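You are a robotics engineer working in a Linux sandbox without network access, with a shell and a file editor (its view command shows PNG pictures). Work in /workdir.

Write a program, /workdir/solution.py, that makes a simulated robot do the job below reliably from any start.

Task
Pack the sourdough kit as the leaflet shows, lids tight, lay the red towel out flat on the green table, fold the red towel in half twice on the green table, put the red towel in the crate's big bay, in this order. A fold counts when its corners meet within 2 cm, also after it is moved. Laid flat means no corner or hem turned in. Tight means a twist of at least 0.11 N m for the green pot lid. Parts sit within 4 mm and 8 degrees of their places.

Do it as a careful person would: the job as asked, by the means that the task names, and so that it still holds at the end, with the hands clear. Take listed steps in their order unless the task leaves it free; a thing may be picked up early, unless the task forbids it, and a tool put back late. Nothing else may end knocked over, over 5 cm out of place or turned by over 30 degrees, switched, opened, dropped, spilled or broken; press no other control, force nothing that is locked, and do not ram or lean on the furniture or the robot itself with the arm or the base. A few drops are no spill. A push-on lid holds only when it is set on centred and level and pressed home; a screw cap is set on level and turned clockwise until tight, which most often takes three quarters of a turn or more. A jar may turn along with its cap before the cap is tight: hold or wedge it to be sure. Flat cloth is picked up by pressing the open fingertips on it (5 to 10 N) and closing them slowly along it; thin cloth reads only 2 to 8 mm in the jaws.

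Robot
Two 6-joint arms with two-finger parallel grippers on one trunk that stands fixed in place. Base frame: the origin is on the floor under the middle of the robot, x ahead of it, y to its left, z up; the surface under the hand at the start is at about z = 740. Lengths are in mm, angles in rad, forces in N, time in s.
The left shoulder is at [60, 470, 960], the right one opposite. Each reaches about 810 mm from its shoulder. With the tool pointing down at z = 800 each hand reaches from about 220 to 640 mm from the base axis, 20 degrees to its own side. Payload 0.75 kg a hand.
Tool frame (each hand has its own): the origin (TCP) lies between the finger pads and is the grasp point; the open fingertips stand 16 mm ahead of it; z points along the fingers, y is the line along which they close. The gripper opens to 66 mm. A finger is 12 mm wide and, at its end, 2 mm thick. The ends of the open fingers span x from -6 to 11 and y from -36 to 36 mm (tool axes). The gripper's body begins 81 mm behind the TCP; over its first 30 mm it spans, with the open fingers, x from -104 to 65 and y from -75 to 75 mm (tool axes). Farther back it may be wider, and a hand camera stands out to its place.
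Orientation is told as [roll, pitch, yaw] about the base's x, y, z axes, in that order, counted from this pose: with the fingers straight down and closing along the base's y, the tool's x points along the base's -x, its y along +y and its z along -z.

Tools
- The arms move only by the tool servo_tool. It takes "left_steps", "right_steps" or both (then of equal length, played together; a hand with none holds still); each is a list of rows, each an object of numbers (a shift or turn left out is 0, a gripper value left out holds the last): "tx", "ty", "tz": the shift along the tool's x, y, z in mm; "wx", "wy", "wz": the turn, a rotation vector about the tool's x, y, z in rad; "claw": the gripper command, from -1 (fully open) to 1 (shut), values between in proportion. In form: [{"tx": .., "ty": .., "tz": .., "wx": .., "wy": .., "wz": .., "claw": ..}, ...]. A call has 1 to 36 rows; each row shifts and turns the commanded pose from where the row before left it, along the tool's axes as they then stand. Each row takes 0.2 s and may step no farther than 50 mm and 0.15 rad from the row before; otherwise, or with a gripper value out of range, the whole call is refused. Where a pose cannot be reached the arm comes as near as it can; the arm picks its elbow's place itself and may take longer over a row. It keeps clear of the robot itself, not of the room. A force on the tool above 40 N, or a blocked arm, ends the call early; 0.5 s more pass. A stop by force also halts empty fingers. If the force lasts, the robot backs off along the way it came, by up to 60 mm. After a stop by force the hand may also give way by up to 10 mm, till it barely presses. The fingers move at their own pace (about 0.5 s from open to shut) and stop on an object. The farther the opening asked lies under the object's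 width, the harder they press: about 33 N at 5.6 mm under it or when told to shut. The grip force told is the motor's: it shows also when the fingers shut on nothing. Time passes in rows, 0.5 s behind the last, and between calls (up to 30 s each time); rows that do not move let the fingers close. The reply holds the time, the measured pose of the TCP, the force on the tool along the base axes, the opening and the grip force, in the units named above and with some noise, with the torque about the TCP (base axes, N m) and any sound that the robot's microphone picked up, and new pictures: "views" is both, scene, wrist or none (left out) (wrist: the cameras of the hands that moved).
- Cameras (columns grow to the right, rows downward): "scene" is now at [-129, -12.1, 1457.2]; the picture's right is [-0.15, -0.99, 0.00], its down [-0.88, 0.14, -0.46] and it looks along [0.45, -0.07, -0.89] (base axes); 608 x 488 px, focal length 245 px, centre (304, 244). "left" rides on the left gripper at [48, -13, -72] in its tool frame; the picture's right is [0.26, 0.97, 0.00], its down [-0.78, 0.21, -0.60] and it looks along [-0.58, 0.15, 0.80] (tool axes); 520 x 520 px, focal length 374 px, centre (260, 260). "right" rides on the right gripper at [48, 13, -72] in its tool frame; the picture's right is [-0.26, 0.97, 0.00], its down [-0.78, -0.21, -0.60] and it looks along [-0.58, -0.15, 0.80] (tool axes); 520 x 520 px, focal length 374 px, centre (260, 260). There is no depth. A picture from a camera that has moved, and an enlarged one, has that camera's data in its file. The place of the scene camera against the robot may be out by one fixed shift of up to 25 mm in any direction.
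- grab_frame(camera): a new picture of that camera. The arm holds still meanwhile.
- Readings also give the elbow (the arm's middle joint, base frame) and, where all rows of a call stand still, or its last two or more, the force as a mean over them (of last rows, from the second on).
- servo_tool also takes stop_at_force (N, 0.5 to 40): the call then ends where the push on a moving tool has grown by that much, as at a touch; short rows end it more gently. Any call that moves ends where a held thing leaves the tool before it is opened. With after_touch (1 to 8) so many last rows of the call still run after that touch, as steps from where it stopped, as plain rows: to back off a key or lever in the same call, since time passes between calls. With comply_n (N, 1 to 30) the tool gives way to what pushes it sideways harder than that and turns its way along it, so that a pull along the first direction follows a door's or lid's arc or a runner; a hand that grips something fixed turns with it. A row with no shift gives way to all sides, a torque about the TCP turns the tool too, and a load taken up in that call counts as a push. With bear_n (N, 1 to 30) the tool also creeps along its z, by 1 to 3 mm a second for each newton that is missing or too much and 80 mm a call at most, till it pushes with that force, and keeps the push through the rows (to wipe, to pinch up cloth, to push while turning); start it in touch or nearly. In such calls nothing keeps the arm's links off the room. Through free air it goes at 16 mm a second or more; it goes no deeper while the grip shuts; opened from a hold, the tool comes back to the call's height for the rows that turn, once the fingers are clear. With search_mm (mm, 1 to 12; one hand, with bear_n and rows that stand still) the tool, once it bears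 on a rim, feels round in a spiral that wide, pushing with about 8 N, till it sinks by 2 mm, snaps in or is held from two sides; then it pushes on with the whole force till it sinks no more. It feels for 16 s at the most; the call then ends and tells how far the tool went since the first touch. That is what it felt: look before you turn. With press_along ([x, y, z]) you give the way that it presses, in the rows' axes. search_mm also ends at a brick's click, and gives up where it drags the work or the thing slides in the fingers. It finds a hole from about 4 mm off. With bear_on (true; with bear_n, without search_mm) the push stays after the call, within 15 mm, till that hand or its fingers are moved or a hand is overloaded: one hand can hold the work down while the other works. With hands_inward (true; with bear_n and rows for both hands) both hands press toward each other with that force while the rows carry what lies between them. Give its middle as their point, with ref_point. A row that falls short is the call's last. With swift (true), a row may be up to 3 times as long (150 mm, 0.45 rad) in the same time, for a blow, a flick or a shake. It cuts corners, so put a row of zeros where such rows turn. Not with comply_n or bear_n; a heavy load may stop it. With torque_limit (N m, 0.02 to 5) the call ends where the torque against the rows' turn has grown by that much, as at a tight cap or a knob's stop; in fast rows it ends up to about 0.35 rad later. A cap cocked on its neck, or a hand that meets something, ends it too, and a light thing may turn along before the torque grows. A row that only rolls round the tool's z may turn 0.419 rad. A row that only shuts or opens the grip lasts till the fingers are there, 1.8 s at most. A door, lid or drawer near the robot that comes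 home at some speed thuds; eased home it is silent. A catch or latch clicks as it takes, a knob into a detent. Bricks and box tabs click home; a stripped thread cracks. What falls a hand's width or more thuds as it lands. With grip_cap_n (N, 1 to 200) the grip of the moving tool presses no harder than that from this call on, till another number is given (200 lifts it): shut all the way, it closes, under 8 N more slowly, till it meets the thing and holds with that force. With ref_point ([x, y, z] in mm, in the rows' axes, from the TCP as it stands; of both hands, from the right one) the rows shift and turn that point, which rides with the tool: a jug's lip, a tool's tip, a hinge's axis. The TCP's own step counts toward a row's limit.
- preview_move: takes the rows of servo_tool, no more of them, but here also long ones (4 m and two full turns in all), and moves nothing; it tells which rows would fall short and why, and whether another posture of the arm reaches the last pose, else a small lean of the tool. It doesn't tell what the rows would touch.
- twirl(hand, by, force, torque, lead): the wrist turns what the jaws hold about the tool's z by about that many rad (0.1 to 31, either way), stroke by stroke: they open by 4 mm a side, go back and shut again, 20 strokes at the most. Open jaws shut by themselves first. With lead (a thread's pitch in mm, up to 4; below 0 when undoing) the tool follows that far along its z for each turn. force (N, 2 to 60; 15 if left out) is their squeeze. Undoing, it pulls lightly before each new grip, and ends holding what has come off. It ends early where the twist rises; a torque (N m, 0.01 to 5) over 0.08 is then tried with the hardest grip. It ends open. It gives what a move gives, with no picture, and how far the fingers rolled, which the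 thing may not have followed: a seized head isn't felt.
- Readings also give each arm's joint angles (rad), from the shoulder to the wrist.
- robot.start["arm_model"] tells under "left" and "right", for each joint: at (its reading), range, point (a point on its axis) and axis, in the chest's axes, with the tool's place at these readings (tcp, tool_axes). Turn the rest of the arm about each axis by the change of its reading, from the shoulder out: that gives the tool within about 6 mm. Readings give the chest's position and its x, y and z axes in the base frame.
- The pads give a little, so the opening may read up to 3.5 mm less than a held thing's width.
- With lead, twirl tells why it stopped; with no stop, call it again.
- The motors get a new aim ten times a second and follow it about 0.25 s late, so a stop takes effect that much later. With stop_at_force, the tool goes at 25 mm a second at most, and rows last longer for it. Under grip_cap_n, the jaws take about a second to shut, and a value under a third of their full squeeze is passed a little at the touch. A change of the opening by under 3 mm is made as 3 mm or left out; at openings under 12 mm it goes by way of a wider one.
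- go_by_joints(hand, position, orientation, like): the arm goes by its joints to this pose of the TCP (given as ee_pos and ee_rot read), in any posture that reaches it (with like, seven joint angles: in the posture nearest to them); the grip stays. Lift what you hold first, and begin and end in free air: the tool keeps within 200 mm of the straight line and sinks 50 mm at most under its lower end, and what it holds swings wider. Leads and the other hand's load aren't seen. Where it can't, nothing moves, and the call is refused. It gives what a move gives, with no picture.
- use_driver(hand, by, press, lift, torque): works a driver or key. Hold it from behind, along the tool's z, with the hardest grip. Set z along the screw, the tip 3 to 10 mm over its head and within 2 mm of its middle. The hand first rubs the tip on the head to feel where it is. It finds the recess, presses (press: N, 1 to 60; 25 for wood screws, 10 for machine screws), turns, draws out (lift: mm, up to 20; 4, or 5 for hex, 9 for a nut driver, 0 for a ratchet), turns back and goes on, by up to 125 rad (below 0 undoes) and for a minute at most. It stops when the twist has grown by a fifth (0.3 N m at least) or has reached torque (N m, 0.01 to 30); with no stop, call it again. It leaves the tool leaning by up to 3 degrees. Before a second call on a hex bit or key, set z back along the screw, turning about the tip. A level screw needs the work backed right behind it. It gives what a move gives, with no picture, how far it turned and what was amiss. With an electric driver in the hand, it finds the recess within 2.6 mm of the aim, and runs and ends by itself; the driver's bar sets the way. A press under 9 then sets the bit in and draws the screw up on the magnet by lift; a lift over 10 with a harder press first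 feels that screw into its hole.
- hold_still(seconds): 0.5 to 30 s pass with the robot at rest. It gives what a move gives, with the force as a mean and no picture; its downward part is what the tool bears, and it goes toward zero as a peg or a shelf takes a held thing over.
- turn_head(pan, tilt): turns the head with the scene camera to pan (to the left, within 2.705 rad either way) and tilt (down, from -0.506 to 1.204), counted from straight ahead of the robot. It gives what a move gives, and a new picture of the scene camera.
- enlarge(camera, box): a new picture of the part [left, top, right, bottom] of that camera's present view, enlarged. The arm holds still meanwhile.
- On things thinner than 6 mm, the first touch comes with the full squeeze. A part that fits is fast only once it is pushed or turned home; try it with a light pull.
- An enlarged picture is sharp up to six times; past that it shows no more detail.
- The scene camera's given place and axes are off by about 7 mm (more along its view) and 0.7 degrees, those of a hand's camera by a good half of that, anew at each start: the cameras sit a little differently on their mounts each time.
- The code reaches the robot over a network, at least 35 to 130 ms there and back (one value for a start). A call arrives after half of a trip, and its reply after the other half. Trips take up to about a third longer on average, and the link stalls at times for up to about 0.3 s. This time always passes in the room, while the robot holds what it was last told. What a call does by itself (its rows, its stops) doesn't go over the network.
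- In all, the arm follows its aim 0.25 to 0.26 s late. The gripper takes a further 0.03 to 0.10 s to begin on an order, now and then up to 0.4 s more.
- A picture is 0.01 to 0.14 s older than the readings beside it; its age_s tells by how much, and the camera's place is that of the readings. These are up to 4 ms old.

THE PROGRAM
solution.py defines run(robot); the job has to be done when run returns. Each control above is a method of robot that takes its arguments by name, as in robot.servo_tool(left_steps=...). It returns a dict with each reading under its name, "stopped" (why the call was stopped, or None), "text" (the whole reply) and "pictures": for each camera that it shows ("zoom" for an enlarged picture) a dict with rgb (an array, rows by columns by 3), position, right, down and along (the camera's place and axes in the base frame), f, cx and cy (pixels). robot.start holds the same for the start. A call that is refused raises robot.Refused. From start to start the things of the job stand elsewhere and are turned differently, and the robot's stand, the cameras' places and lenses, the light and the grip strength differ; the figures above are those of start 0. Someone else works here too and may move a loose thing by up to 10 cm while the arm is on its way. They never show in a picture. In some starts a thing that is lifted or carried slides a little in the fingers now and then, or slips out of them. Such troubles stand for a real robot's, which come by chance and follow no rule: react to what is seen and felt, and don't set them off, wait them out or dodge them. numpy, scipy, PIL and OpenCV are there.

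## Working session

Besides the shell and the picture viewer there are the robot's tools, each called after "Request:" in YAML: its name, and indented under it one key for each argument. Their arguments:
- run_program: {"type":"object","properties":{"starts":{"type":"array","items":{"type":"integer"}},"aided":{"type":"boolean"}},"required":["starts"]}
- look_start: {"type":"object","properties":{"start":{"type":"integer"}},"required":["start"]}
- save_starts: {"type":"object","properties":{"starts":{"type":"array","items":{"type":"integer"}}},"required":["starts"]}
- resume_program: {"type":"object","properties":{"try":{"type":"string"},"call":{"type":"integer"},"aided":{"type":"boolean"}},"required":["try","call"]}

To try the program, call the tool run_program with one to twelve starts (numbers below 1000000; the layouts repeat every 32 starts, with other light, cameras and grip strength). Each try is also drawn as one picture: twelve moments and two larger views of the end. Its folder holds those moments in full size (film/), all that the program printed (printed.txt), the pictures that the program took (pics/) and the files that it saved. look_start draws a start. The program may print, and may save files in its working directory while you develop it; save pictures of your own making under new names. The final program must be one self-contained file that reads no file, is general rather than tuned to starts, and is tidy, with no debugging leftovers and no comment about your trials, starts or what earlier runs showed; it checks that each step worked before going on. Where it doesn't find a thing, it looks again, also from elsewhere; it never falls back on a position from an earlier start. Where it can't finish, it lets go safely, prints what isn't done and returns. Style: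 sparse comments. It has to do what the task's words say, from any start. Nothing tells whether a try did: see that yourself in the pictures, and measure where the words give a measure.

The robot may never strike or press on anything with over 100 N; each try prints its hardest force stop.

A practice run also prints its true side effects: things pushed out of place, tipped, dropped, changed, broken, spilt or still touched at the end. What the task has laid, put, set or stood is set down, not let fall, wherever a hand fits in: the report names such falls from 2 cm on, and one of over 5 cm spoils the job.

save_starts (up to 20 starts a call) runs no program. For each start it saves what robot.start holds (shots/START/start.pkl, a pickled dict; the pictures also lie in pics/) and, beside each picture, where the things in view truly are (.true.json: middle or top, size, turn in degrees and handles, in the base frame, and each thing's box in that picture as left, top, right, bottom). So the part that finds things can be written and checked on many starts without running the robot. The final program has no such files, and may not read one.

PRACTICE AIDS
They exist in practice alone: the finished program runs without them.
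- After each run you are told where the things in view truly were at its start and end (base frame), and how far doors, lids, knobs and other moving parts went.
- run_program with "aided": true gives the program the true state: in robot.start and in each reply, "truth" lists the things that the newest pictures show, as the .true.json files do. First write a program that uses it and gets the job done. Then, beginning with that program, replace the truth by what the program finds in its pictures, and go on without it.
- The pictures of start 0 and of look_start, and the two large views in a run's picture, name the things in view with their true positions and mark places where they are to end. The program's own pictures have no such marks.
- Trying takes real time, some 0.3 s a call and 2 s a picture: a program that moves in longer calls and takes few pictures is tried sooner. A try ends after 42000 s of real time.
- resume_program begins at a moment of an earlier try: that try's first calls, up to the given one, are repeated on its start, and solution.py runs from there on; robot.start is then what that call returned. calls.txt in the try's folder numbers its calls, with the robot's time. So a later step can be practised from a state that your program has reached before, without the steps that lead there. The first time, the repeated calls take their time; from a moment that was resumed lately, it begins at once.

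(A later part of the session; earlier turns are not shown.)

```bash
cd /workdir && for s in 2 3 6 12; do echo == $s; cat runs/008_start$s/out.txt; done; ls runs/008_start2
```

```text
== 2
4 6s   ! grab_frame {'taken': ''}
5 6s   ! enlarge {'4.74 times; it has an f, cx and cy of its own': ''}
6 6s   ! enlarge {'4.74 times; it has an f, cx and cy of its own': ''}
7 6s   ! enlarge {'4.74 times; it has an f, cx and cy of its own': ''}
8 6s   ! enlarge {'4.74 times; it has an f, cx and cy of its own': ''}
9 6s   ! enlarge {'4.74 times; it has an f, cx and cy of its own': ''}
10 6s   ! enlarge {'4.74 times; it has an f, cx and cy of its own': ''}
10 6s   find green pot 0.62
10 6s   find yellow pot 0.54
10 6s   find purple pot 0.61
10 6s   find blue pot 0.5
10 6s   find scraper 0.44
10 6s   find brush 0.9
10 6s   find green lid 0.83
10 6s   find yellow lid 0.87
10 6s   find purple lid 0.82
10 6s   find blue lid 0.87
10 6s gauge [-2.2 -2.2 -0. ]
10 6s   TRUE crate [601.0, -340.0, 758.0] tilt 0 yaw -119.0 est-true [ 1.9 -0.7  0. ] tilt 0.0 yaw -119.2 {}
10 6s   TRUE scraper rest [533.0, 440.0, 749.0] tilt 0 yaw -112.0 est-true [1.6 1.3 0. ] tilt 0.0 yaw 67.3 {}
10 6s   TRUE scraper [533.0, 440.0, 776.0] tilt 0 yaw -112.0 est-true [1.3 1.2 0. ] tilt 0.0 yaw 67.5 {}
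10 6s   TRUE brush [424.0, 236.0, 768.0] tilt 0 yaw 0.0 est-true [ 0.9  1.3 -1.2] tilt 0.0 yaw -0.0 {}
10 6s   TRUE green pot [514.0, 232.0, 771.0] tilt 0 yaw 154.0 est-true [ 2.6  0.9 -0.2] tilt 0.0 yaw 0.0 {}
10 6s   TRUE yellow pot [348.0, 358.0, 768.0] tilt 0 yaw -118.0 est-true [ 1.3  1.9 -0.2] tilt 0.0 yaw 0.0 {}
10 6s   TRUE purple pot [606.0, 85.0, 765.0] tilt 0 yaw -117.0 est-true [ 2.2  1.  -0.2] tilt 0.0 yaw -0.0 {}
10 6s   TRUE blue pot [610.0, 405.0, 762.0] tilt 0 yaw -74.0 est-true [ 1.9  2.1 -0.2] tilt 0.0 yaw 0.0 {}
10 6s   TRUE green lid [604.0, 278.0, 747.0] tilt 0 yaw 161.0 est-true [0.9 0.7 0.3] tilt 0.0 yaw 0.0 {}
10 6s   TRUE yellow lid [488.0, 95.0, 747.0] tilt 0 yaw -158.0 est-true [1.5 0.9 0.3] tilt 0.0 yaw 0.0 {}
10 6s   TRUE purple lid [507.0, 334.0, 747.0] tilt 0 yaw -180.0 est-true [0.7 1.2 0.3] tilt 0.0 yaw 0.0 {}
10 6s   TRUE blue lid [320.0, 178.0, 747.0] tilt 0 yaw -120.0 est-true [0.2 0.2 0.3] tilt 0.0 yaw -0.0 {}
12 12s   ! grab_frame {'taken': ''}
12 12s   sight left [ 1.8 -0.4  2.4 -1.   3.   3.6] chi 3.7 held 0.00 {'scraper rest': 0.6, 'scraper': 0.6, 'brush': 0.8, 'green pot': 0.4, 'yellow pot': 0.7, 'purple pot': 0.5, 'blue pot': 0.4, 'green lid': 0.8, 'purple lid': 0.8, 'blue lid': 0.8, 'table': 0.2}
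13 12s   ! grab_frame {'taken': ''}
13 12s   sight right [-4.  -1.2  0.2  4.3 -0.  -3.4] chi 4.8 held 0.00 {'crate': 1.0, 'table': 0.9}
15 17s   ! grab_frame {'taken': ''}
15 17s   sight left [ 0.6  0.5 -0.2 -0.2  0.3 -0. ] chi 0.9 held 0.00 {'crate': 0.7, 'scraper rest': 0.7, 'scraper': 0.8, 'brush': 0.7, 'green pot': 0.5, 'yellow pot': 0.6, 'purple pot': 0.5, 'blue pot': 0.5, 'green lid': 0.8, 'yellow lid': 0.8, 'purple lid': 0.9, 'table': 0.1}
16 17s   ! grab_frame {'taken': ''}
16 17s   sight right [ 1.5 -0.6 -0.2  0.   0.   0.1] chi 0.8 held 0.00 {'crate': 0.9, 'table': 0.9}
18 21s   ! grab_frame {'taken': ''}
18 21s   sight left [-0.5 -0.4 -0.5  0.  -0.1 -0. ] chi 0.9 held 0.00 {'scraper rest': 0.8, 'scraper': 0.7, 'brush': 0.9, 'green pot': 0.4, 'purple pot': 0.5, 'blue pot': 0.5, 'green lid': 0.8, 'yellow lid': 0.7, 'purple lid': 0.9, 'table': 0.2}
19 21s   ! grab_frame {'taken': ''}
19 21s   sight right [-1.   0.   0.4  0.   0.  -0.1] chi 1.9 held 0.00 {'crate': 1.0, 'table': 0.8}
21 26s   ! grab_frame {'taken': ''}
21 26s   sight left [-0.3 -0.3 -0.8  0.1 -0.  -0. ] chi 1.3 held 0.00 {'scraper rest': 0.8, 'scraper': 0.8, 'brush': 0.9, 'green pot': 0.6, 'yellow pot': 0.6, 'blue pot': 0.5, 'green lid': 0.8, 'yellow lid': 0.8, 'purple lid': 0.8, 'table': 0.5}
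22 26s   ! grab_frame {'taken': ''}
22 26s   sight right [ 0.5 -0.8 -0.   0.2  0.1  0. ] chi 2.0 held 0.00 {'crate': 1.0, 'green pot': 0.6, 'purple pot': 0.6, 'green lid': 0.7, 'yellow lid': 0.5, 'purple lid': 0.4, 'table': 0.7}
22 26s left [ 0.6  0.1 -0.  -2.1  2.3 -2.6] [ 7.5  1.1  0.3  0.  -0.   0. ] [ 0.6 -0.  -0.1  0.1 -0.3 -0. ]
22 26s right [-1.2  0.1  0.1  4.1 -1.5  1.4] [-6.  -7.   1.5  0.   0.  -0. ] [ 0.3  0.2 -0.2 -0.  -0.1  0. ]
24 31s    settle [0.9 2.3 0.2] [ 0.4  0.1 -0.4] [ 0.4  3.6 -7.7  7.8  2.3  3.5]
25 32s    settle [ 0.5 -0.9  0.8] [-0.4  0.1  0.1] [ 0.4  1.4 -5.6 -6.8  8.8  2.8]
26 33s    settle [0.2 0.6 0. ] [ 0.2 -0.2  0.2] [-0.1 -1.4  2.5  2.5 -5.6 -5.8]
27 34s    settle [ 0.9 -0.  -0.1] [-0.  -0.3  0.2] [ 0.4 -0.4  0.9 -3.4 -5.  -1.1]
28 35s    settle [-0.   0.6 -0. ] [ 0.1 -0.  -0.2] [ 0.6  0.1 -0.1  1.5 -1.   3.1]
29 36s    settle [-2.1 -0.5  0.2] [-0.2  0.5 -0.3] [ 1.  -0.4  0.4  0.3  9.2  5.6]
30 36s   ! grab_frame {'taken': ''}
30 36s   sight right [ 0.1 -0.1 -0.1  0.1  0.1 -0. ] chi 1.0 held 0.00 {'crate': 1.0}
30 36s   TRUE crate [601.0, -340.0, 758.0] tilt 0 yaw -119.0 est-true [ 0.9 -2.1  0. ] tilt 0.0 yaw -119.3 {}
31 37s    settle [ 0.8 -0.2  0.7] [ 0.1 -0.   0.1] [-1.6 -0.2 -2.6  1.2  2.2 -4. ]
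32 38s    settle [-1.1 -1.4 -1.9] [ 0.  -0.   0.1] [-1.8 -1.1  9.8  0.7 -9.3 -3.2]
33 39s    settle [-0.7 -0.9 -0.5] [-0.1  0.3  0.2] [-1.3  1.1 -0.1  0.8  4.2 -4.6]
34 40s    settle [1.3 0.9 0.2] [-0.2 -0.4  0. ] [ 3.   1.1 -3.1 -7.  -2.4  6.4]
35 41s    settle [-0.9  0.2 -0.2] [ 0.4  0.1 -0.5] [-1.6 -2.7  5.8  7.3 -5.1  3.1]
36 42s    settle [-0.1 -1.1 -0. ] [-0.2  0.3  0.2] [-1.6  2.1 -3.8 -1.5  7.9 -3.8]
38 46s    settle [-0.1 -0.   0.9] [-0.1 -0.1 -0.2] [ 1.  -3.2  3.1 -2.6 -1.5  5.1]
39 47s    settle [-0.6  1.   0.1] [ 0.1  0.1 -0.3] [ 1.  -0.1 -0.   2.6  0.6  4.8]
40 48s    settle [ 0.7 -0.1  0. ] [-0.  -0.2  0.2] [-0.1  0.2 -0.5 -1.7 -1.9 -3.1]
41 49s    settle [-0.2 -0.6  0.7] [-0.2  0.2  0.2] [-0.5  1.9 -6.1 -0.8  9.  -4.6]
42 50s    settle [ 0.4  0.7 -0.4] [ 0.2 -0.   0.1] [ 0.   1.6 -1.6  2.4 -1.9 -2.1]
43 51s    settle [-1.5 -0.2 -0.6] [0.1 0.2 0.1] [ 0.1 -3.8  9.6  2.3 -3.8 -1.8]
44 51s   ! grab_frame {'taken': ''}
44 51s   sight right [ 0.1  0.   0.4  0.  -0.1  0. ] chi 1.0 held 0.00 {'crate': 1.0, 'table': 0.1}
44 51s   TRUE crate [601.0, -340.0, 758.0] tilt 0 yaw -119.0 est-true [ 0.9 -1.9  0. ] tilt 0.0 yaw -119.2 {}
45 52s    settle [ 1.4 -0.4  3.7] [ 0.  -0.7  0. ] [  0.1 -10.3   7.3  -5.   -7.4   1.5]
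46 53s    settle [-1.   0.5 -2.7] [-0.   0.6 -0.2] [ -0.4  10.8 -11.5   5.1  10.7   2.1]
47 54s    settle [ 0.4 -0.8 -1.1] [-0.1 -0.2  0. ] [-0.4 -0.7  5.3 -3.3 -7.   0.5]
48 55s    settle [-0.8 -0.2 -0.7] [ 0.   0.2 -0.1] [-0.4  0.1  2.1  1.9  0.6  0.6]
49 56s    settle [ 1.2 -0.   2.7] [-0. -0. -0.] [ -0.6   0.9 -11.1  -0.9   9.9   0.4]
50 57s    settle [ 1.9  0.2 -0.4] [ 0.2 -0.5 -0. ] [ -0.9  -0.5   2.2  -1.  -11.1  -0.4]
== 3
4 6s   ! grab_frame {'taken': ''}
5 6s   ! enlarge {'4.02 times; it has an f, cx and cy of its own': ''}
6 6s   ! enlarge {'4.02 times; it has an f, cx and cy of its own': ''}
7 6s   ! enlarge {'4.02 times; it has an f, cx and cy of its own': ''}
8 6s   ! enlarge {'4.03 times; it has an f, cx and cy of its own': ''}
9 6s   ! enlarge {'4.02 times; it has an f, cx and cy of its own': ''}
10 6s   ! enlarge {'4.03 times; it has an f, cx and cy of its own': ''}
10 6s   find green pot 0.51
10 6s   find yellow pot 0.54
10 6s   find purple pot 0.54
10 6s   find blue pot 0.56
10 6s   find scraper 0.63
10 6s   find brush 0.87
10 6s   find green lid 0.88
10 6s   find yellow lid 0.83
10 6s   find purple lid 0.84
10 6s   find blue lid 0.86
10 6s gauge [  6.1 -17.5   0. ]
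10 6s   TRUE crate [553.0, -454.0, 758.0] tilt 0 yaw -15.0 est-true [ 1.6 -1.5 -0. ] tilt 0.0 yaw -14.9 {}
10 6s   TRUE scraper [324.0, 230.0, 776.0] tilt 0 yaw -57.0 est-true [ 0.3  0.4 -0. ] tilt 0.0 yaw 122.7 {}
10 6s   TRUE brush [576.0, 410.0, 768.0] tilt 0 yaw -9.0 est-true [ 1.4  1.8 -1.3] tilt 0.0 yaw 0.0 {}
10 6s   TRUE green pot [492.0, 58.0, 771.0] tilt 0 yaw -172.0 est-true [ 1.8  0.4 -0.3] tilt 0.0 yaw 0.0 {}
10 6s   TRUE yellow pot [417.0, 151.0, 768.0] tilt 0 yaw -70.0 est-true [ 1.4  1.2 -0.3] tilt 0.0 yaw 0.0 {}
10 6s   TRUE purple pot [634.0, 300.0, 765.0] tilt 0 yaw -140.0 est-true [ 1.8  1.7 -0.3] tilt 0.0 yaw 0.0 {}
10 6s   TRUE blue pot [343.0, 327.0, 762.0] tilt 0 yaw -47.0 est-true [ 1.   1.2 -0.3] tilt 0.0 yaw 0.0 {}
10 6s   TRUE green lid [390.0, 41.0, 747.0] tilt 0 yaw -91.0 est-true [0.4 0.6 0.2] tilt 0.0 yaw -0.0 {}
10 6s   TRUE yellow lid [670.0, -132.0, 747.0] tilt 0 yaw 71.0 est-true [1.3 0.2 0.2] tilt 0.0 yaw -0.0 {}
10 6s   TRUE purple lid [652.0, 188.0, 747.0] tilt 0 yaw -23.0 est-true [1.3 0.9 0.2] tilt 0.0 yaw -0.0 {}
10 6s   TRUE blue lid [312.0, 136.0, 747.0] tilt 0 yaw 120.0 est-true [0.2 0.8 0.2] tilt 0.0 yaw 0.0 {}
12 12s   ! grab_frame {'taken': ''}
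12 12s   sight left [  7.8 -15.4  -0.2   0.6   0.1  -0. ] chi 1.6 held 0.00 {'crate': 0.7, 'scraper rest': 0.8, 'scraper': 0.7, 'brush': 0.8, 'green pot': 0.5, 'yellow pot': 0.5, 'purple pot': 0.5, 'blue pot': 0.5, 'yellow lid': 0.8, 'purple lid': 0.8, 'blue lid': 0.8, 'table': 0.5}
13 12s   ! grab_frame {'taken': ''}
13 12s   sight right [  6.2 -18.4   0.3   2.   -1.3  -2.3] chi 3.6 held 0.00 {'crate': 0.9, 'table': 0.9}
15 17s   ! grab_frame {'taken': ''}
15 17s   sight left [ 0.8 -0.2  0.2  0.   0.2 -0. ] chi 0.7 held 0.00 {'crate': 0.8, 'scraper rest': 0.7, 'brush': 0.2, 'green pot': 0.5, 'yellow pot': 0.4, 'purple pot': 0.6, 'green lid': 0.8, 'yellow lid': 0.8, 'purple lid': 0.6, 'table': 0.4}
16 17s   ! grab_frame {'taken': ''}
16 17s   sight right [ 1.1  0.4 -1.1 -0.5 -0.   0. ] chi 2.7 held 0.00 {'crate': 0.9, 'table': 0.9}
18 22s   ! grab_frame {'taken': ''}
18 22s   sight left [-0.2 -0.6 -0.6  0.2 -0.   0.1] chi 1.4 held 0.00 {'scraper rest': 0.5, 'scraper': 0.7, 'green pot': 0.2, 'yellow pot': 0.4, 'green lid': 0.7, 'yellow lid': 0.8, 'purple lid': 0.8, 'blue lid': 0.6, 'table': 0.5}
19 22s   ! grab_frame {'taken': ''}
19 22s   sight right [ 0.3 -1.  -0.4  0.3  0.1  0.3] chi 5.6 held 0.00 {'crate': 0.9, 'table': 0.9}
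21 26s   ! grab_frame {'taken': ''}
21 26s   sight left [-0.1 -0.3  0.1  0.1 -0.1  0. ] chi 0.6 held 0.00 {'scraper rest': 0.8, 'scraper': 0.8, 'brush': 0.8, 'yellow pot': 0.5, 'purple pot': 0.5, 'blue pot': 0.6, 'green lid': 0.8, 'purple lid': 0.8, 'blue lid': 0.8, 'table': 0.3}
22 26s   ! grab_frame {'taken': ''}
22 26s   sight right [ 0.7  0.8 -0.3 -0.2  0.   0. ] chi 3.0 held 0.00 {'crate': 0.9, 'yellow lid': 0.8, 'table': 0.9}
22 26s left [-0.2 -0.   0.   0.5  0.7 -0.2] [  9.9 -17.1  -0.6  -0.   -0.   -0. ] [ 0.6  0.1 -0.   0.  -0.1 -0. ]
22 26s right [-0.4  0.  -0.2  1.8 -0.5  1.5] [  4.7 -20.8  -0.7  -0.    0.   -0. ] [-0.   0.1  0.  -0.4 -0.3  0. ]
24 31s    settle [0.2 0.5 0. ] [0.  0.2 0.1] [ 1.5  2.5 -4.6 -0.7  5.9  0.4]
25 32s    settle [-0.5  0.5 -1.2] [0.1 0.1 0.2] [ 0.2  1.5  1.9  1.4 -1.7 -3.7]
26 33s    settle [-0.4 -1.   0.4] [-0.1  0.1 -0.4] [-1.1 -0.2 -1.1 -3.   2.4  8.1]
27 34s    settle [ 1.  -0.9  0.4] [-0.  -0.3 -0.2] [-1.8 -0.3 -1.1  1.4 -3.7  1.3]
28 35s    settle [-1.7  0.9 -0.7] [-0.1  0.4  0.3] [ 2.1 -0.5  3.7 -3.2  2.5 -1.6]
29 36s    settle [ 1.   1.2 -0.7] [ 0.  -0.3  0.2] [ 2.   0.4  1.9  2.5 -6.5 -2.3]
30 36s   ! grab_frame {'taken': ''}
30 36s   sight right [-0.  -0.2 -0.  -0.   0.  -0. ] chi 0.7 held 0.00 {'crate': 0.8, 'table': 0.8}
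30 36s   TRUE crate [553.0, -454.0, 758.0] tilt 0 yaw -15.0 est-true [ 1.8 -1.6  0. ] tilt 0.0 yaw -14.9 {}
31 38s    settle [ 0.2 -1.2  1.8] [-0.2 -0.3  0. ] [-1.7 -5.   2.3 -1.6 -2.5 -1.5]
32 38s    settle [ 0.1 -0.2  1. ] [ 0.1 -0.1 -0.2] [-1.6 -2.2  0.1  3.2  1.   0.9]
33 40s    settle [-0.3 -0.6  0.4] [ 0.1  0.  -0.1] [-1.7 -0.5 -0.7  0.9  2.   0. ]
34 40s    settle [ 1.   0.3 -0.5] [-0.  -0.2  0. ] [ 1.   1.3 -0.5  0.7 -3.9  0. ]
35 42s    settle [-0.3  0.9 -0.5] [0.1 0.1 0. ] [1.3 0.5 1.1 0.8 0.3 0.1]
36 42s    settle [-1.7 -0.9 -0.4] [ 0.1  0.3 -0.1] [-2.7  0.5  0.6 -0.3  4.6 -1.4]
38 46s    settle [-0.2  1.3  1. ] [-0.1 -0.5 -0.1] [  3.8  -8.3   9.8  -1.7 -11.1   6.7]
39 47s    settle [-0.1  0.5  0.8] [-0.   0.1  0.3] [ 1.8 -1.7 -0.7 -1.2  3.5 -3. ]
40 48s    settle [-0.7 -0.4 -0.9] [-0.   0.2  0. ] [-0.6  2.6 -0.7 -1.2  2.3 -0.4]
41 49s    settle [1.9 0.6 0.7] [ 0.2 -0.4 -0.2] [-0.7 -0.1 -2.9  6.5 -2.9 -1.3]
42 50s    settle [-2.1 -0.4 -0.9] [-0.   0.2  0. ] [-1.1 -0.8  5.3 -1.3 -0.3 -0.7]
43 51s    settle [ 1.9 -0.3  2. ] [ 0.  -0.2 -0.2] [-0.9 -0.8 -7.3  1.6  5.3  1.5]
44 51s   ! grab_frame {'taken': ''}
44 51s   sight right [ 0.  -0.   0.3  0.   0.2 -0. ] chi 3.1 held 0.00 {'crate': 0.9, 'table': 0.8}
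44 51s   TRUE crate [553.0, -454.0, 758.0] tilt 0 yaw -15.0 est-true [ 2.  -1.8  0. ] tilt 0.0 yaw -14.9 {}
45 52s    settle [-0.8 -0.3 -1.7] [-0.2  0.3  0.4] [ 1.3  4.6 -0.2 -5.9  0.5 -1.7]
46 53s    settle [-1.   0.1 -1.4] [-0.1  0.1 -0. ] [ 0.6  1.9  3.2 -1.8 -3.1  2.1]
47 54s    settle [0.2 0.9 0.1] [ 0.2 -0.  -0. ] [ 0.2 -0.1 -0.2  5.   0.1 -2.9]
48 55s    settle [ 0.4 -0.1  0.2] [ 0.  -0.1  0.1] [-0.4 -0.5  0.1  0.8 -1.8 -2.8]
49 56s    settle [-0.2 -0.7  0.5] [-0.2  0.  -0. ] [-0.1 -1.1  0.  -4.4  1.1  2.9]
50 57s    settle [ 0.6 -0.2  0.7] [ 0.  -0.1 -0.2] [-0.7 -1.1 -1.2  1.   0.2  1.8]
== 6
4 5s   ! grab_frame {'taken': ''}
5 5s   ! enlarge {'4.68 times; it has an f, cx and cy of its own': ''}
6 5s   ! enlarge {'4.68 times; it has an f, cx and cy of its own': ''}
7 5s   ! enlarge {'4.68 times; it has an f, cx and cy of its own': ''}
8 5s   ! enlarge {'4.68 times; it has an f, cx and cy of its own': ''}
9 5s   ! enlarge {'4.68 times; it has an f, cx and cy of its own': ''}
10 5s   ! enlarge {'4.68 times; it has an f, cx and cy of its own': ''}
10 5s   find green pot 0.48
10 5s   find yellow pot 0.55
10 5s   find purple pot 0.52
10 5s   find blue pot 0.56
10 5s   find scraper 0.56
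10 5s   find brush 0.83
10 5s   find green lid 0.86
10 5s   find yellow lid 0.86
10 5s   find purple lid 0.86
10 5s   find blue lid 0.84
10 5s gauge [13.7 -1.6 -0. ]
10 5s   TRUE crate [605.0, -438.0, 758.0] tilt 0 yaw -94.0 est-true [ 0.8 -1.2  0. ] tilt 0.0 yaw -93.8 {}
10 5s   TRUE scraper rest [394.0, 300.0, 749.0] tilt 0 yaw -69.0 est-true [1.9 0.8 0. ] tilt 0.0 yaw 111.4 {}
10 5s   TRUE scraper [394.0, 300.0, 776.0] tilt 0 yaw -69.0 est-true [1.6 0.7 0. ] tilt 0.0 yaw 111.5 {}
10 5s   TRUE brush [582.0, 107.0, 768.0] tilt 0 yaw -3.0 est-true [ 1.6 -0.4 -1.2] tilt 0.0 yaw 0.0 {}
10 5s   TRUE green pot [589.0, 24.0, 771.0] tilt 0 yaw 26.0 est-true [ 2.1 -0.9 -0.2] tilt 0.0 yaw -0.0 {}
10 5s   TRUE yellow pot [647.0, 241.0, 768.0] tilt 0 yaw 140.0 est-true [ 3.1  0.7 -0.2] tilt 0.0 yaw 0.0 {}
10 5s   TRUE purple pot [354.0, 149.0, 765.0] tilt 0 yaw -134.0 est-true [ 1.1  0.5 -0.2] tilt 0.0 yaw 0.0 {}
10 5s   TRUE blue pot [629.0, -165.0, 762.0] tilt 0 yaw 86.0 est-true [ 2.1 -1.2 -0.2] tilt 0.0 yaw 0.0 {}
10 5s   TRUE green lid [635.0, 358.0, 747.0] tilt 0 yaw 20.0 est-true [2.  0.9 0.3] tilt 0.0 yaw 0.0 {}
10 5s   TRUE yellow lid [507.0, 366.0, 747.0] tilt 0 yaw 88.0 est-true [1.6 0.9 0.3] tilt 0.0 yaw 0.0 {}
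10 5s   TRUE purple lid [353.0, 400.0, 747.0] tilt 0 yaw 120.0 est-true [1.1 0.9 0.3] tilt 0.0 yaw 0.0 {}
10 5s   TRUE blue lid [487.0, 67.0, 747.0] tilt 0 yaw 38.0 est-true [0.9 0.1 0.3] tilt 0.0 yaw 0.0 {}
12 11s   ! grab_frame {'taken': ''}
12 11s   sight left [15.6 -2.9  1.1  1.2  0.3  1.7] chi 2.0 held 0.00 {'scraper rest': 0.8, 'scraper': 0.8, 'brush': 0.8, 'green pot': 0.4, 'yellow pot': 0.5, 'purple pot': 0.4, 'green lid': 0.7, 'yellow lid': 0.8, 'table': 0.4}
13 11s   ! grab_frame {'taken': ''}
13 11s   sight right [13.2 -3.7 -1.6 -0.8 -1.1  1.3] chi 1.2 held 0.00 {'crate': 1.0, 'table': 0.9}
15 17s   ! grab_frame {'taken': ''}
15 17s   sight left [ 0.9  0.5 -0.3 -0.2 -0.1 -0. ] chi 1.7 held 0.00 {'crate': 0.8, 'scraper rest': 0.9, 'scraper': 0.7, 'brush': 0.8, 'green pot': 0.5, 'yellow pot': 0.5, 'blue pot': 0.4, 'green lid': 0.8, 'yellow lid': 0.9, 'blue lid': 0.8, 'table': 0.1}
16 17s   ! grab_frame {'taken': ''}
16 17s   sight right [ 0.1  0.3 -0.1 -0.4  0.1  0. ] chi 1.1 held 0.00 {'crate': 0.9, 'table': 0.9}
18 21s   ! grab_frame {'taken': ''}
18 21s   sight left [ 0.2 -0.1 -0.5 -0.1 -0.1 -0. ] chi 1.7 held 0.00 {'scraper rest': 0.3, 'scraper': 0.8, 'brush': 0.9, 'green pot': 0.4, 'yellow pot': 0.5, 'purple pot': 0.4, 'green lid': 0.7, 'yellow lid': 0.9, 'table': 0.3}
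19 21s   ! grab_frame {'taken': ''}
19 21s   sight right [-0.  -0.5 -0.1  0.1  0.1 -0. ] chi 1.0 held 0.00 {'crate': 1.0, 'table': 0.9}
21 25s   ! grab_frame {'taken': ''}
21 25s   sight left [-0.3 -0.5  0.1 -0.1  0.1  0. ] chi 1.4 held 0.00 {'scraper rest': 0.8, 'scraper': 0.8, 'brush': 0.8, 'yellow pot': 0.5, 'purple pot': 0.7, 'green lid': 0.8, 'yellow lid': 0.8, 'purple lid': 0.6, 'table': 0.3}
22 25s   ! grab_frame {'taken': ''}
22 25s   sight right [ 0.1  0.1  0.6  0.  -0.1 -0. ] chi 2.1 held 0.00 {'crate': 1.0, 'brush': 0.5, 'green pot': 0.5, 'yellow pot': 0.3, 'blue pot': 0.5, 'table': 0.8}
22 25s left [-0.   0.  -0.2  0.7  1.  -1.8] [17.1 -3.5 -0.4 -0.   0.  -0. ] [ 0.8 -0.1  0.1 -0.2  0.  -0. ]
22 25s right [ 0.3 -0.1  0.2 -0.9 -0.8 -0.8] [13.  -3.2 -0.3 -0.1 -0.1  0. ] [ 0.2  0.1 -0.  -0.  -0.3 -0. ]
24 31s    settle [0.4 0.2 0.7] [-0.3  0.   0. ] [ 3.   0.  -3.2 -6.4  4.2  6.4]
25 32s    settle [-0.7  0.1 -0.6] [-0.   0.2  0. ] [ 0.4  1.1  0.8  0.2  1.  -0.5]
26 33s    settle [-0.4 -0.  -0.9] [ 0.3 -0.   0. ] [-2.7  0.4  3.3  6.7 -4.9 -8. ]
27 34s    settle [-0.7 -0.5 -0.5] [0.1 0.1 0. ] [-2.1 -0.3  2.8  2.8 -1.6 -4.7]
28 35s    settle [ 1.3 -0.2  1. ] [-0.  -0.1  0. ] [-0.3 -0.1 -4.4 -1.4  2.4 -0.2]
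29 36s    settle [-0.6  0.7 -0.4] [-0.1  0.  -0.5] [ 2.9  0.1  1.7 -2.2 -0.9 12.5]
30 36s   ! grab_frame {'taken': ''}
30 36s   sight right [-0.1 -0.   0.6 -0.   0.1 -0. ] chi 1.8 held 0.00 {'crate': 0.9}
30 36s   TRUE crate [605.0, -438.0, 758.0] tilt 0 yaw -94.0 est-true [ 1.5 -1.4 -0. ] tilt 0.0 yaw -93.9 {}
31 37s    settle [-0.8  0.8  0.1] [-0.2  0.2 -0.1] [ 3.7 -0.  -0.2 -3.5  3.6  7.1]
32 38s    settle [ 1.7 -1.1 -0.2] [ 0.2 -0.4  0.3] [ -4.3   0.8  -0.4   2.7  -6.9 -12.3]
33 40s    settle [-0.  -0.9 -0.3] [ 0.1 -0.  -0.3] [-3.6  0.1  1.4  3.  -2.2 -0.7]
34 40s    settle [-1.6  0.5  0.1] [-0.   0.5  0.2] [ 1.6  0.6 -1.3  0.5  9.  -1.7]
35 42s    settle [1.1 0.  0.1] [-0.2 -0.3  0.1] [ 1.9 -0.5  0.5 -5.3 -5.6  4.4]
36 43s    settle [ 0.8  1.  -0. ] [ 0.  -0.2  0.1] [ 2.2  0.4 -0.6  0.2 -3.5  0.9]
38 46s    settle [0.1 1.  0. ] [-0.   0.1  0.1] [ 1.8  1.9 -3.6  0.3  3.2 -0.4]
39 47s    settle [-1.4  0.1 -2.8] [-0.2  0.   0.2] [ 2.2  2.3  6.7 -3.1 -7.4 -0.3]
40 48s    settle [0.4 0.1 2.3] [-0.   0.1 -0.1] [-0.2 -2.  -5.4  0.3  8.8  0.7]
41 50s    settle [-0.4  0.1 -1.4] [ 0.1 -0.2 -0.1] [ 0.3 -0.8  6.9  0.3 -9.7  2. ]
42 50s    settle [ 0.2 -0.1  1.4] [0.  0.  0.1] [-0.5 -1.6 -2.5  0.2  4.6 -1.6]
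43 52s    settle [ 0.8 -0.7  0.7] [-0.1 -0.2 -0. ] [-1.1 -1.7  0.4 -2.2 -2.1  0.9]
44 52s   ! grab_frame {'taken': ''}
44 52s   sight right [-0.  0. -0. -0. -0.  0.] chi 0.1 held 0.00 {'crate': 0.8}
44 52s   TRUE crate [605.0, -438.0, 758.0] tilt 0 yaw -94.0 est-true [ 0.7 -1.2 -0. ] tilt 0.0 yaw -93.9 {}
45 53s    settle [0.3 0.1 0.3] [ 0.1 -0.2 -0. ] [-0.4 -2.   2.4  1.4 -4.1 -0.5]
46 54s    settle [0.3 0.2 0. ] [ 0.   0.4 -0.1] [-0.8  4.9 -9.2  2.7 10.7 -1.4]
47 55s    settle [ 1.2  0.1 -0.5] [ 0.   0.  -0.1] [-0.5  4.5 -6.6  0.3  2.5  1. ]
48 56s    settle [-0.7 -0.4 -0.1] [ 0.  -0.1  0. ] [-0.5 -2.9  5.8  0.2 -4.5 -1. ]
49 57s    settle [-0.3  0.6  0.8] [-0.2 -0.   0.3] [ 2.6 -1.5 -0.4 -3.3  2.4 -1. ]
50 58s    settle [-0.1 -0.  -0.7] [-0.1  0.1 -0. ] [ 0.4  1.8 -0.8 -0.8  0.3  1.5]
== 12
4 6s   ! grab_frame {'taken': ''}
5 6s   ! enlarge {'3.55 times; it has an f, cx and cy of its own': ''}
6 6s   ! enlarge {'3.55 times; it has an f, cx and cy of its own': ''}
7 6s   ! enlarge {'3.55 times; it has an f, cx and cy of its own': ''}
8 6s   ! enlarge {'3.56 times; it has an f, cx and cy of its own': ''}
9 6s   ! enlarge {'3.55 times; it has an f, cx and cy of its own': ''}
10 6s   ! enlarge {'3.56 times; it has an f, cx and cy of its own': ''}
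10 6s   find green pot 0.52
10 6s   find yellow pot 0.47
10 6s   find purple pot 0.44
10 6s   find blue pot 0.48
10 6s   find scraper 0.53
10 6s   find brush 0.89
10 6s   find green lid 0.85
10 6s   find yellow lid 0.85
10 6s   find purple lid 0.85
10 6s   find blue lid 0.85
10 6s gauge [ 4.7 -3.7 -0. ]
10 6s   TRUE crate [555.0, -440.0, 758.0] tilt 0 yaw -128.0 est-true [ 1.  -1.6  0. ] tilt 0.0 yaw -127.8 {}
10 6s   TRUE scraper [551.0, 275.0, 776.0] tilt 0 yaw -101.0 est-true [1.6 0.2 0. ] tilt 0.0 yaw 79.1 {}
10 6s   TRUE brush [492.0, -13.0, 768.0] tilt 0 yaw 56.0 est-true [ 1.9 -0.3 -1.2] tilt 0.0 yaw -0.0 {}
10 6s   TRUE green pot [574.0, 159.0, 771.0] tilt 0 yaw 53.0 est-true [ 1.9 -0.1 -0.2] tilt 0.0 yaw -0.0 {}
10 6s   TRUE yellow pot [304.0, 194.0, 768.0] tilt 0 yaw 16.0 est-true [ 1.   0.1 -0.2] tilt 0.0 yaw 0.0 {}
10 6s   TRUE purple pot [608.0, -154.0, 765.0] tilt 0 yaw 57.0 est-true [ 0.6 -1.  -0.2] tilt 0.0 yaw 0.0 {}
10 6s   TRUE blue pot [319.0, 86.0, 762.0] tilt 0 yaw -25.0 est-true [ 1.8  0.3 -0.2] tilt 0.0 yaw 0.0 {}
10 6s   TRUE green lid [657.0, 264.0, 747.0] tilt 0 yaw 146.0 est-true [1.4 0.2 0.3] tilt 0.0 yaw -0.0 {}
10 6s   TRUE yellow lid [604.0, 394.0, 747.0] tilt 0 yaw -170.0 est-true [2.1 1.2 0.3] tilt 0.0 yaw -0.0 {}
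10 6s   TRUE purple lid [405.0, 38.0, 747.0] tilt 0 yaw -60.0 est-true [ 1.1 -0.3  0.3] tilt 0.0 yaw -0.0 {}
10 6s   TRUE blue lid [492.0, 187.0, 747.0] tilt 0 yaw 136.0 est-true [1.1 0.3 0.3] tilt 0.0 yaw -0.0 {}
12 12s   ! grab_frame {'taken': ''}
12 12s   sight left [ 8.8 -0.8  3.3  0.5  2.3  1.4] chi 2.6 held 0.00 {'scraper rest': 0.6, 'scraper': 0.8, 'brush': 0.5, 'green pot': 0.5, 'yellow pot': 0.6, 'purple pot': 0.3, 'blue pot': 0.6, 'green lid': 0.7, 'yellow lid': 0.8, 'blue lid': 0.8, 'table': 0.5}
13 12s   ! grab_frame {'taken': ''}
13 12s   sight right [ 4.8 -6.5  0.6  0.3 -0.9  1.8] chi 1.0 held 0.00 {'crate': 1.0, 'table': 0.9}
15 17s   ! grab_frame {'taken': ''}
15 17s   sight left [ 0.6 -0.5 -0.3  0.1  0.2 -0.1] chi 1.6 held 0.00 {'crate': 0.9, 'scraper rest': 0.8, 'scraper': 0.8, 'brush': 0.7, 'green pot': 0.5, 'yellow pot': 0.5, 'purple pot': 0.5, 'green lid': 0.6, 'purple lid': 0.8, 'blue lid': 0.8, 'table': 0.3}
16 17s   ! grab_frame {'taken': ''}
16 17s   sight right [ 0.3  0.3 -1.2 -0.3 -0.  -0.1] chi 2.2 held 0.00 {'crate': 1.0, 'table': 0.9}
18 21s   ! grab_frame {'taken': ''}
18 21s   sight left [ 0.  -0.6  0.4 -0.2  0.2 -0.2] chi 5.3 held 0.00 {'scraper rest': 0.8, 'scraper': 0.8, 'green pot': 0.5, 'purple pot': 0.3, 'blue pot': 0.5, 'purple lid': 0.8, 'blue lid': 0.9, 'table': 0.6}
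19 21s   ! grab_frame {'taken': ''}
19 21s   sight right [-0.7  0.6  0.2 -0.2  0.  -0. ] chi 1.5 held 0.00 {'crate': 0.9, 'table': 0.9}
21 25s   ! grab_frame {'taken': ''}
21 25s   sight left [ 0.3 -0.2  0.5 -0.1  0.2 -0.1] chi 2.3 held 0.00 {'scraper rest': 0.8, 'scraper': 0.8, 'green pot': 0.5, 'yellow pot': 0.4, 'blue pot': 0.8, 'green lid': 0.8, 'yellow lid': 0.7, 'purple lid': 0.7, 'blue lid': 0.8, 'table': 0.2}
22 25s   ! grab_frame {'taken': ''}
22 25s   sight right [ 0.6 -0.4  0.1 -0.1 -0.   0. ] chi 1.1 held 0.00 {'crate': 1.0, 'scraper rest': 0.6, 'brush': 0.5, 'green pot': 0.7, 'purple pot': 0.5, 'blue lid': 0.7, 'table': 0.7}
22 25s left [-0.2  0.  -0.3 -0.6  2.3 -1.5] [14.2 -0.9  0.7 -0.2  0.2 -0. ] [ 0.4 -0.3  0.1  0.2  0.1 -0. ]
22 25s right [-0.3  0.2 -0.1 -0.  -0.8 -2. ] [ 2.2 -3.4  1.3 -0.1  0.  -0. ] [ 0.2 -0.1 -0.2 -0.1 -0.2 -0. ]
24 31s    settle [ 0.2 -0.1 -1.1] [-0.1 -0.1 -0.1] [ 0.4  2.3  1.  -2.2 -4.5  4.4]
25 32s    settle [-1.1  0.2  0.3] [-0.1  0.4  0.3] [ 0.5  1.1 -3.   2.1  9.6 -5.4]
26 33s    settle [1.3 0.7 0.2] [ 0.  -0.2 -0. ] [ 1.   1.6 -3.6 -1.  -1.2  2.1]
27 34s    settle [ 0.2  0.4 -0.8] [-0.  -0.1 -0. ] [ 1.1  2.   0.2 -0.9 -3.4  2.2]
28 34s    settle [-2.7 -0.6  0.2] [-0.1  0.4  0.2] [ 0.9 -3.5  5.5 -0.5  4.8 -2.3]
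29 36s    settle [1.5 1.4 0.5] [ 0.4 -0.4 -0.1] [-0.6 -1.  -0.5  6.6 -7.  -2.5]
30 36s   ! grab_frame {'taken': ''}
30 36s   sight right [-0.   0.5 -0.5  0.  -0.   0.1] chi 2.1 held 0.00 {'crate': 1.0, 'purple pot': 0.4}
30 36s   TRUE crate [555.0, -440.0, 758.0] tilt 0 yaw -128.0 est-true [ 0.3 -2.2  0. ] tilt 0.0 yaw -127.9 {}
31 37s    settle [ 0.5 -1.2  0.6] [-0.3  0.1 -0. ] [-1.4  0.9 -4.3 -4.8  7.   1.9]
32 38s    settle [ 0.1 -0.9 -0.8] [-0.1 -0.  -0. ] [-1.3  1.6  0.8 -2.3 -1.8  0.4]
33 39s    settle [-0.7  0.  -0.3] [ 0.2  0.1 -0.2] [-1.3 -0.3  2.   4.6 -0.3 -1.2]
34 40s    settle [ 2.5 -0.6  1.5] [-0.1 -0.3  0.1] [-1.3 -0.5 -6.  -5.3  2.1  0.4]
35 41s    settle [ 0.1 -0.1  0.3] [ 0.  -0.1 -0.1] [-0.6 -1.3  1.   0.4 -1.2  1.4]
36 42s    settle [ 0.2  1.1 -0. ] [ 0.2 -0.1 -0. ] [ 0.8 -0.5  0.9  4.3 -4.  -2. ]
38 45s    settle [-0.5 -0.4  1.6] [-0.   0.3 -0.2] [-1.2 -0.8 -4.5  1.7 10.7  0.8]
39 46s    settle [0.  0.1 0. ] [ 0.1 -0.1  0.4] [-0.7 -0.9  1.6  2.3 -2.4 -8.1]
40 46s   ! grab_frame {'taken': ''}
40 46s   sight right [ 0.   0.1  0.2 -0.  -0.   0. ] chi 0.5 held 0.00 {'crate': 0.9}
40 46s   TRUE crate [555.0, -440.0, 758.0] tilt 0 yaw -128.0 est-true [ 0.7 -2.4  0. ] tilt 0.0 yaw -127.9 {}
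41 47s    settle [1.  0.6 0.7] [-0.1 -0.4 -0. ] [ 2.  -2.2  1.4 -3.7 -5.7  4.4]
42 48s    settle [-1.7 -0.6 -2.1] [ 0.   0.6 -0.1] [-1.6  4.8 -1.1  3.9  6.5 -1.7]
43 49s    settle [ 0.5 -1.3 -1.5] [-0.3  0.1  0.1] [-1.   4.6 -3.  -4.5  0.9 -0.2]
44 50s    settle [0.  0.3 1.4] [-0.1 -0.4 -0.6] [ 1.9 -5.7  5.3 -3.6 -5.1 13.3]
45 51s    settle [0.  2.4 2.2] [ 0.5 -0.1  0.6] [  1.4  -4.2  -0.5   8.8   0.8 -14.1]
46 52s    settle [-0.5 -1.1 -1.2] [-0.4  0.2 -0.3] [ 0.7  3.2 -1.6 -6.4  4.   8.4]
calls.txt
d0010_survey.jpg
d0012_left.jpg
d0013_right.jpg
d0015_left.jpg
d0016_right.jpg
d0018_left.jpg
d0019_right.jpg
d0021_left.jpg
d0022_right.jpg
d0030_right.jpg
d0044_right.jpg
film
film.png
log.pkl
out.txt
pics
printed.txt
solution.py
```

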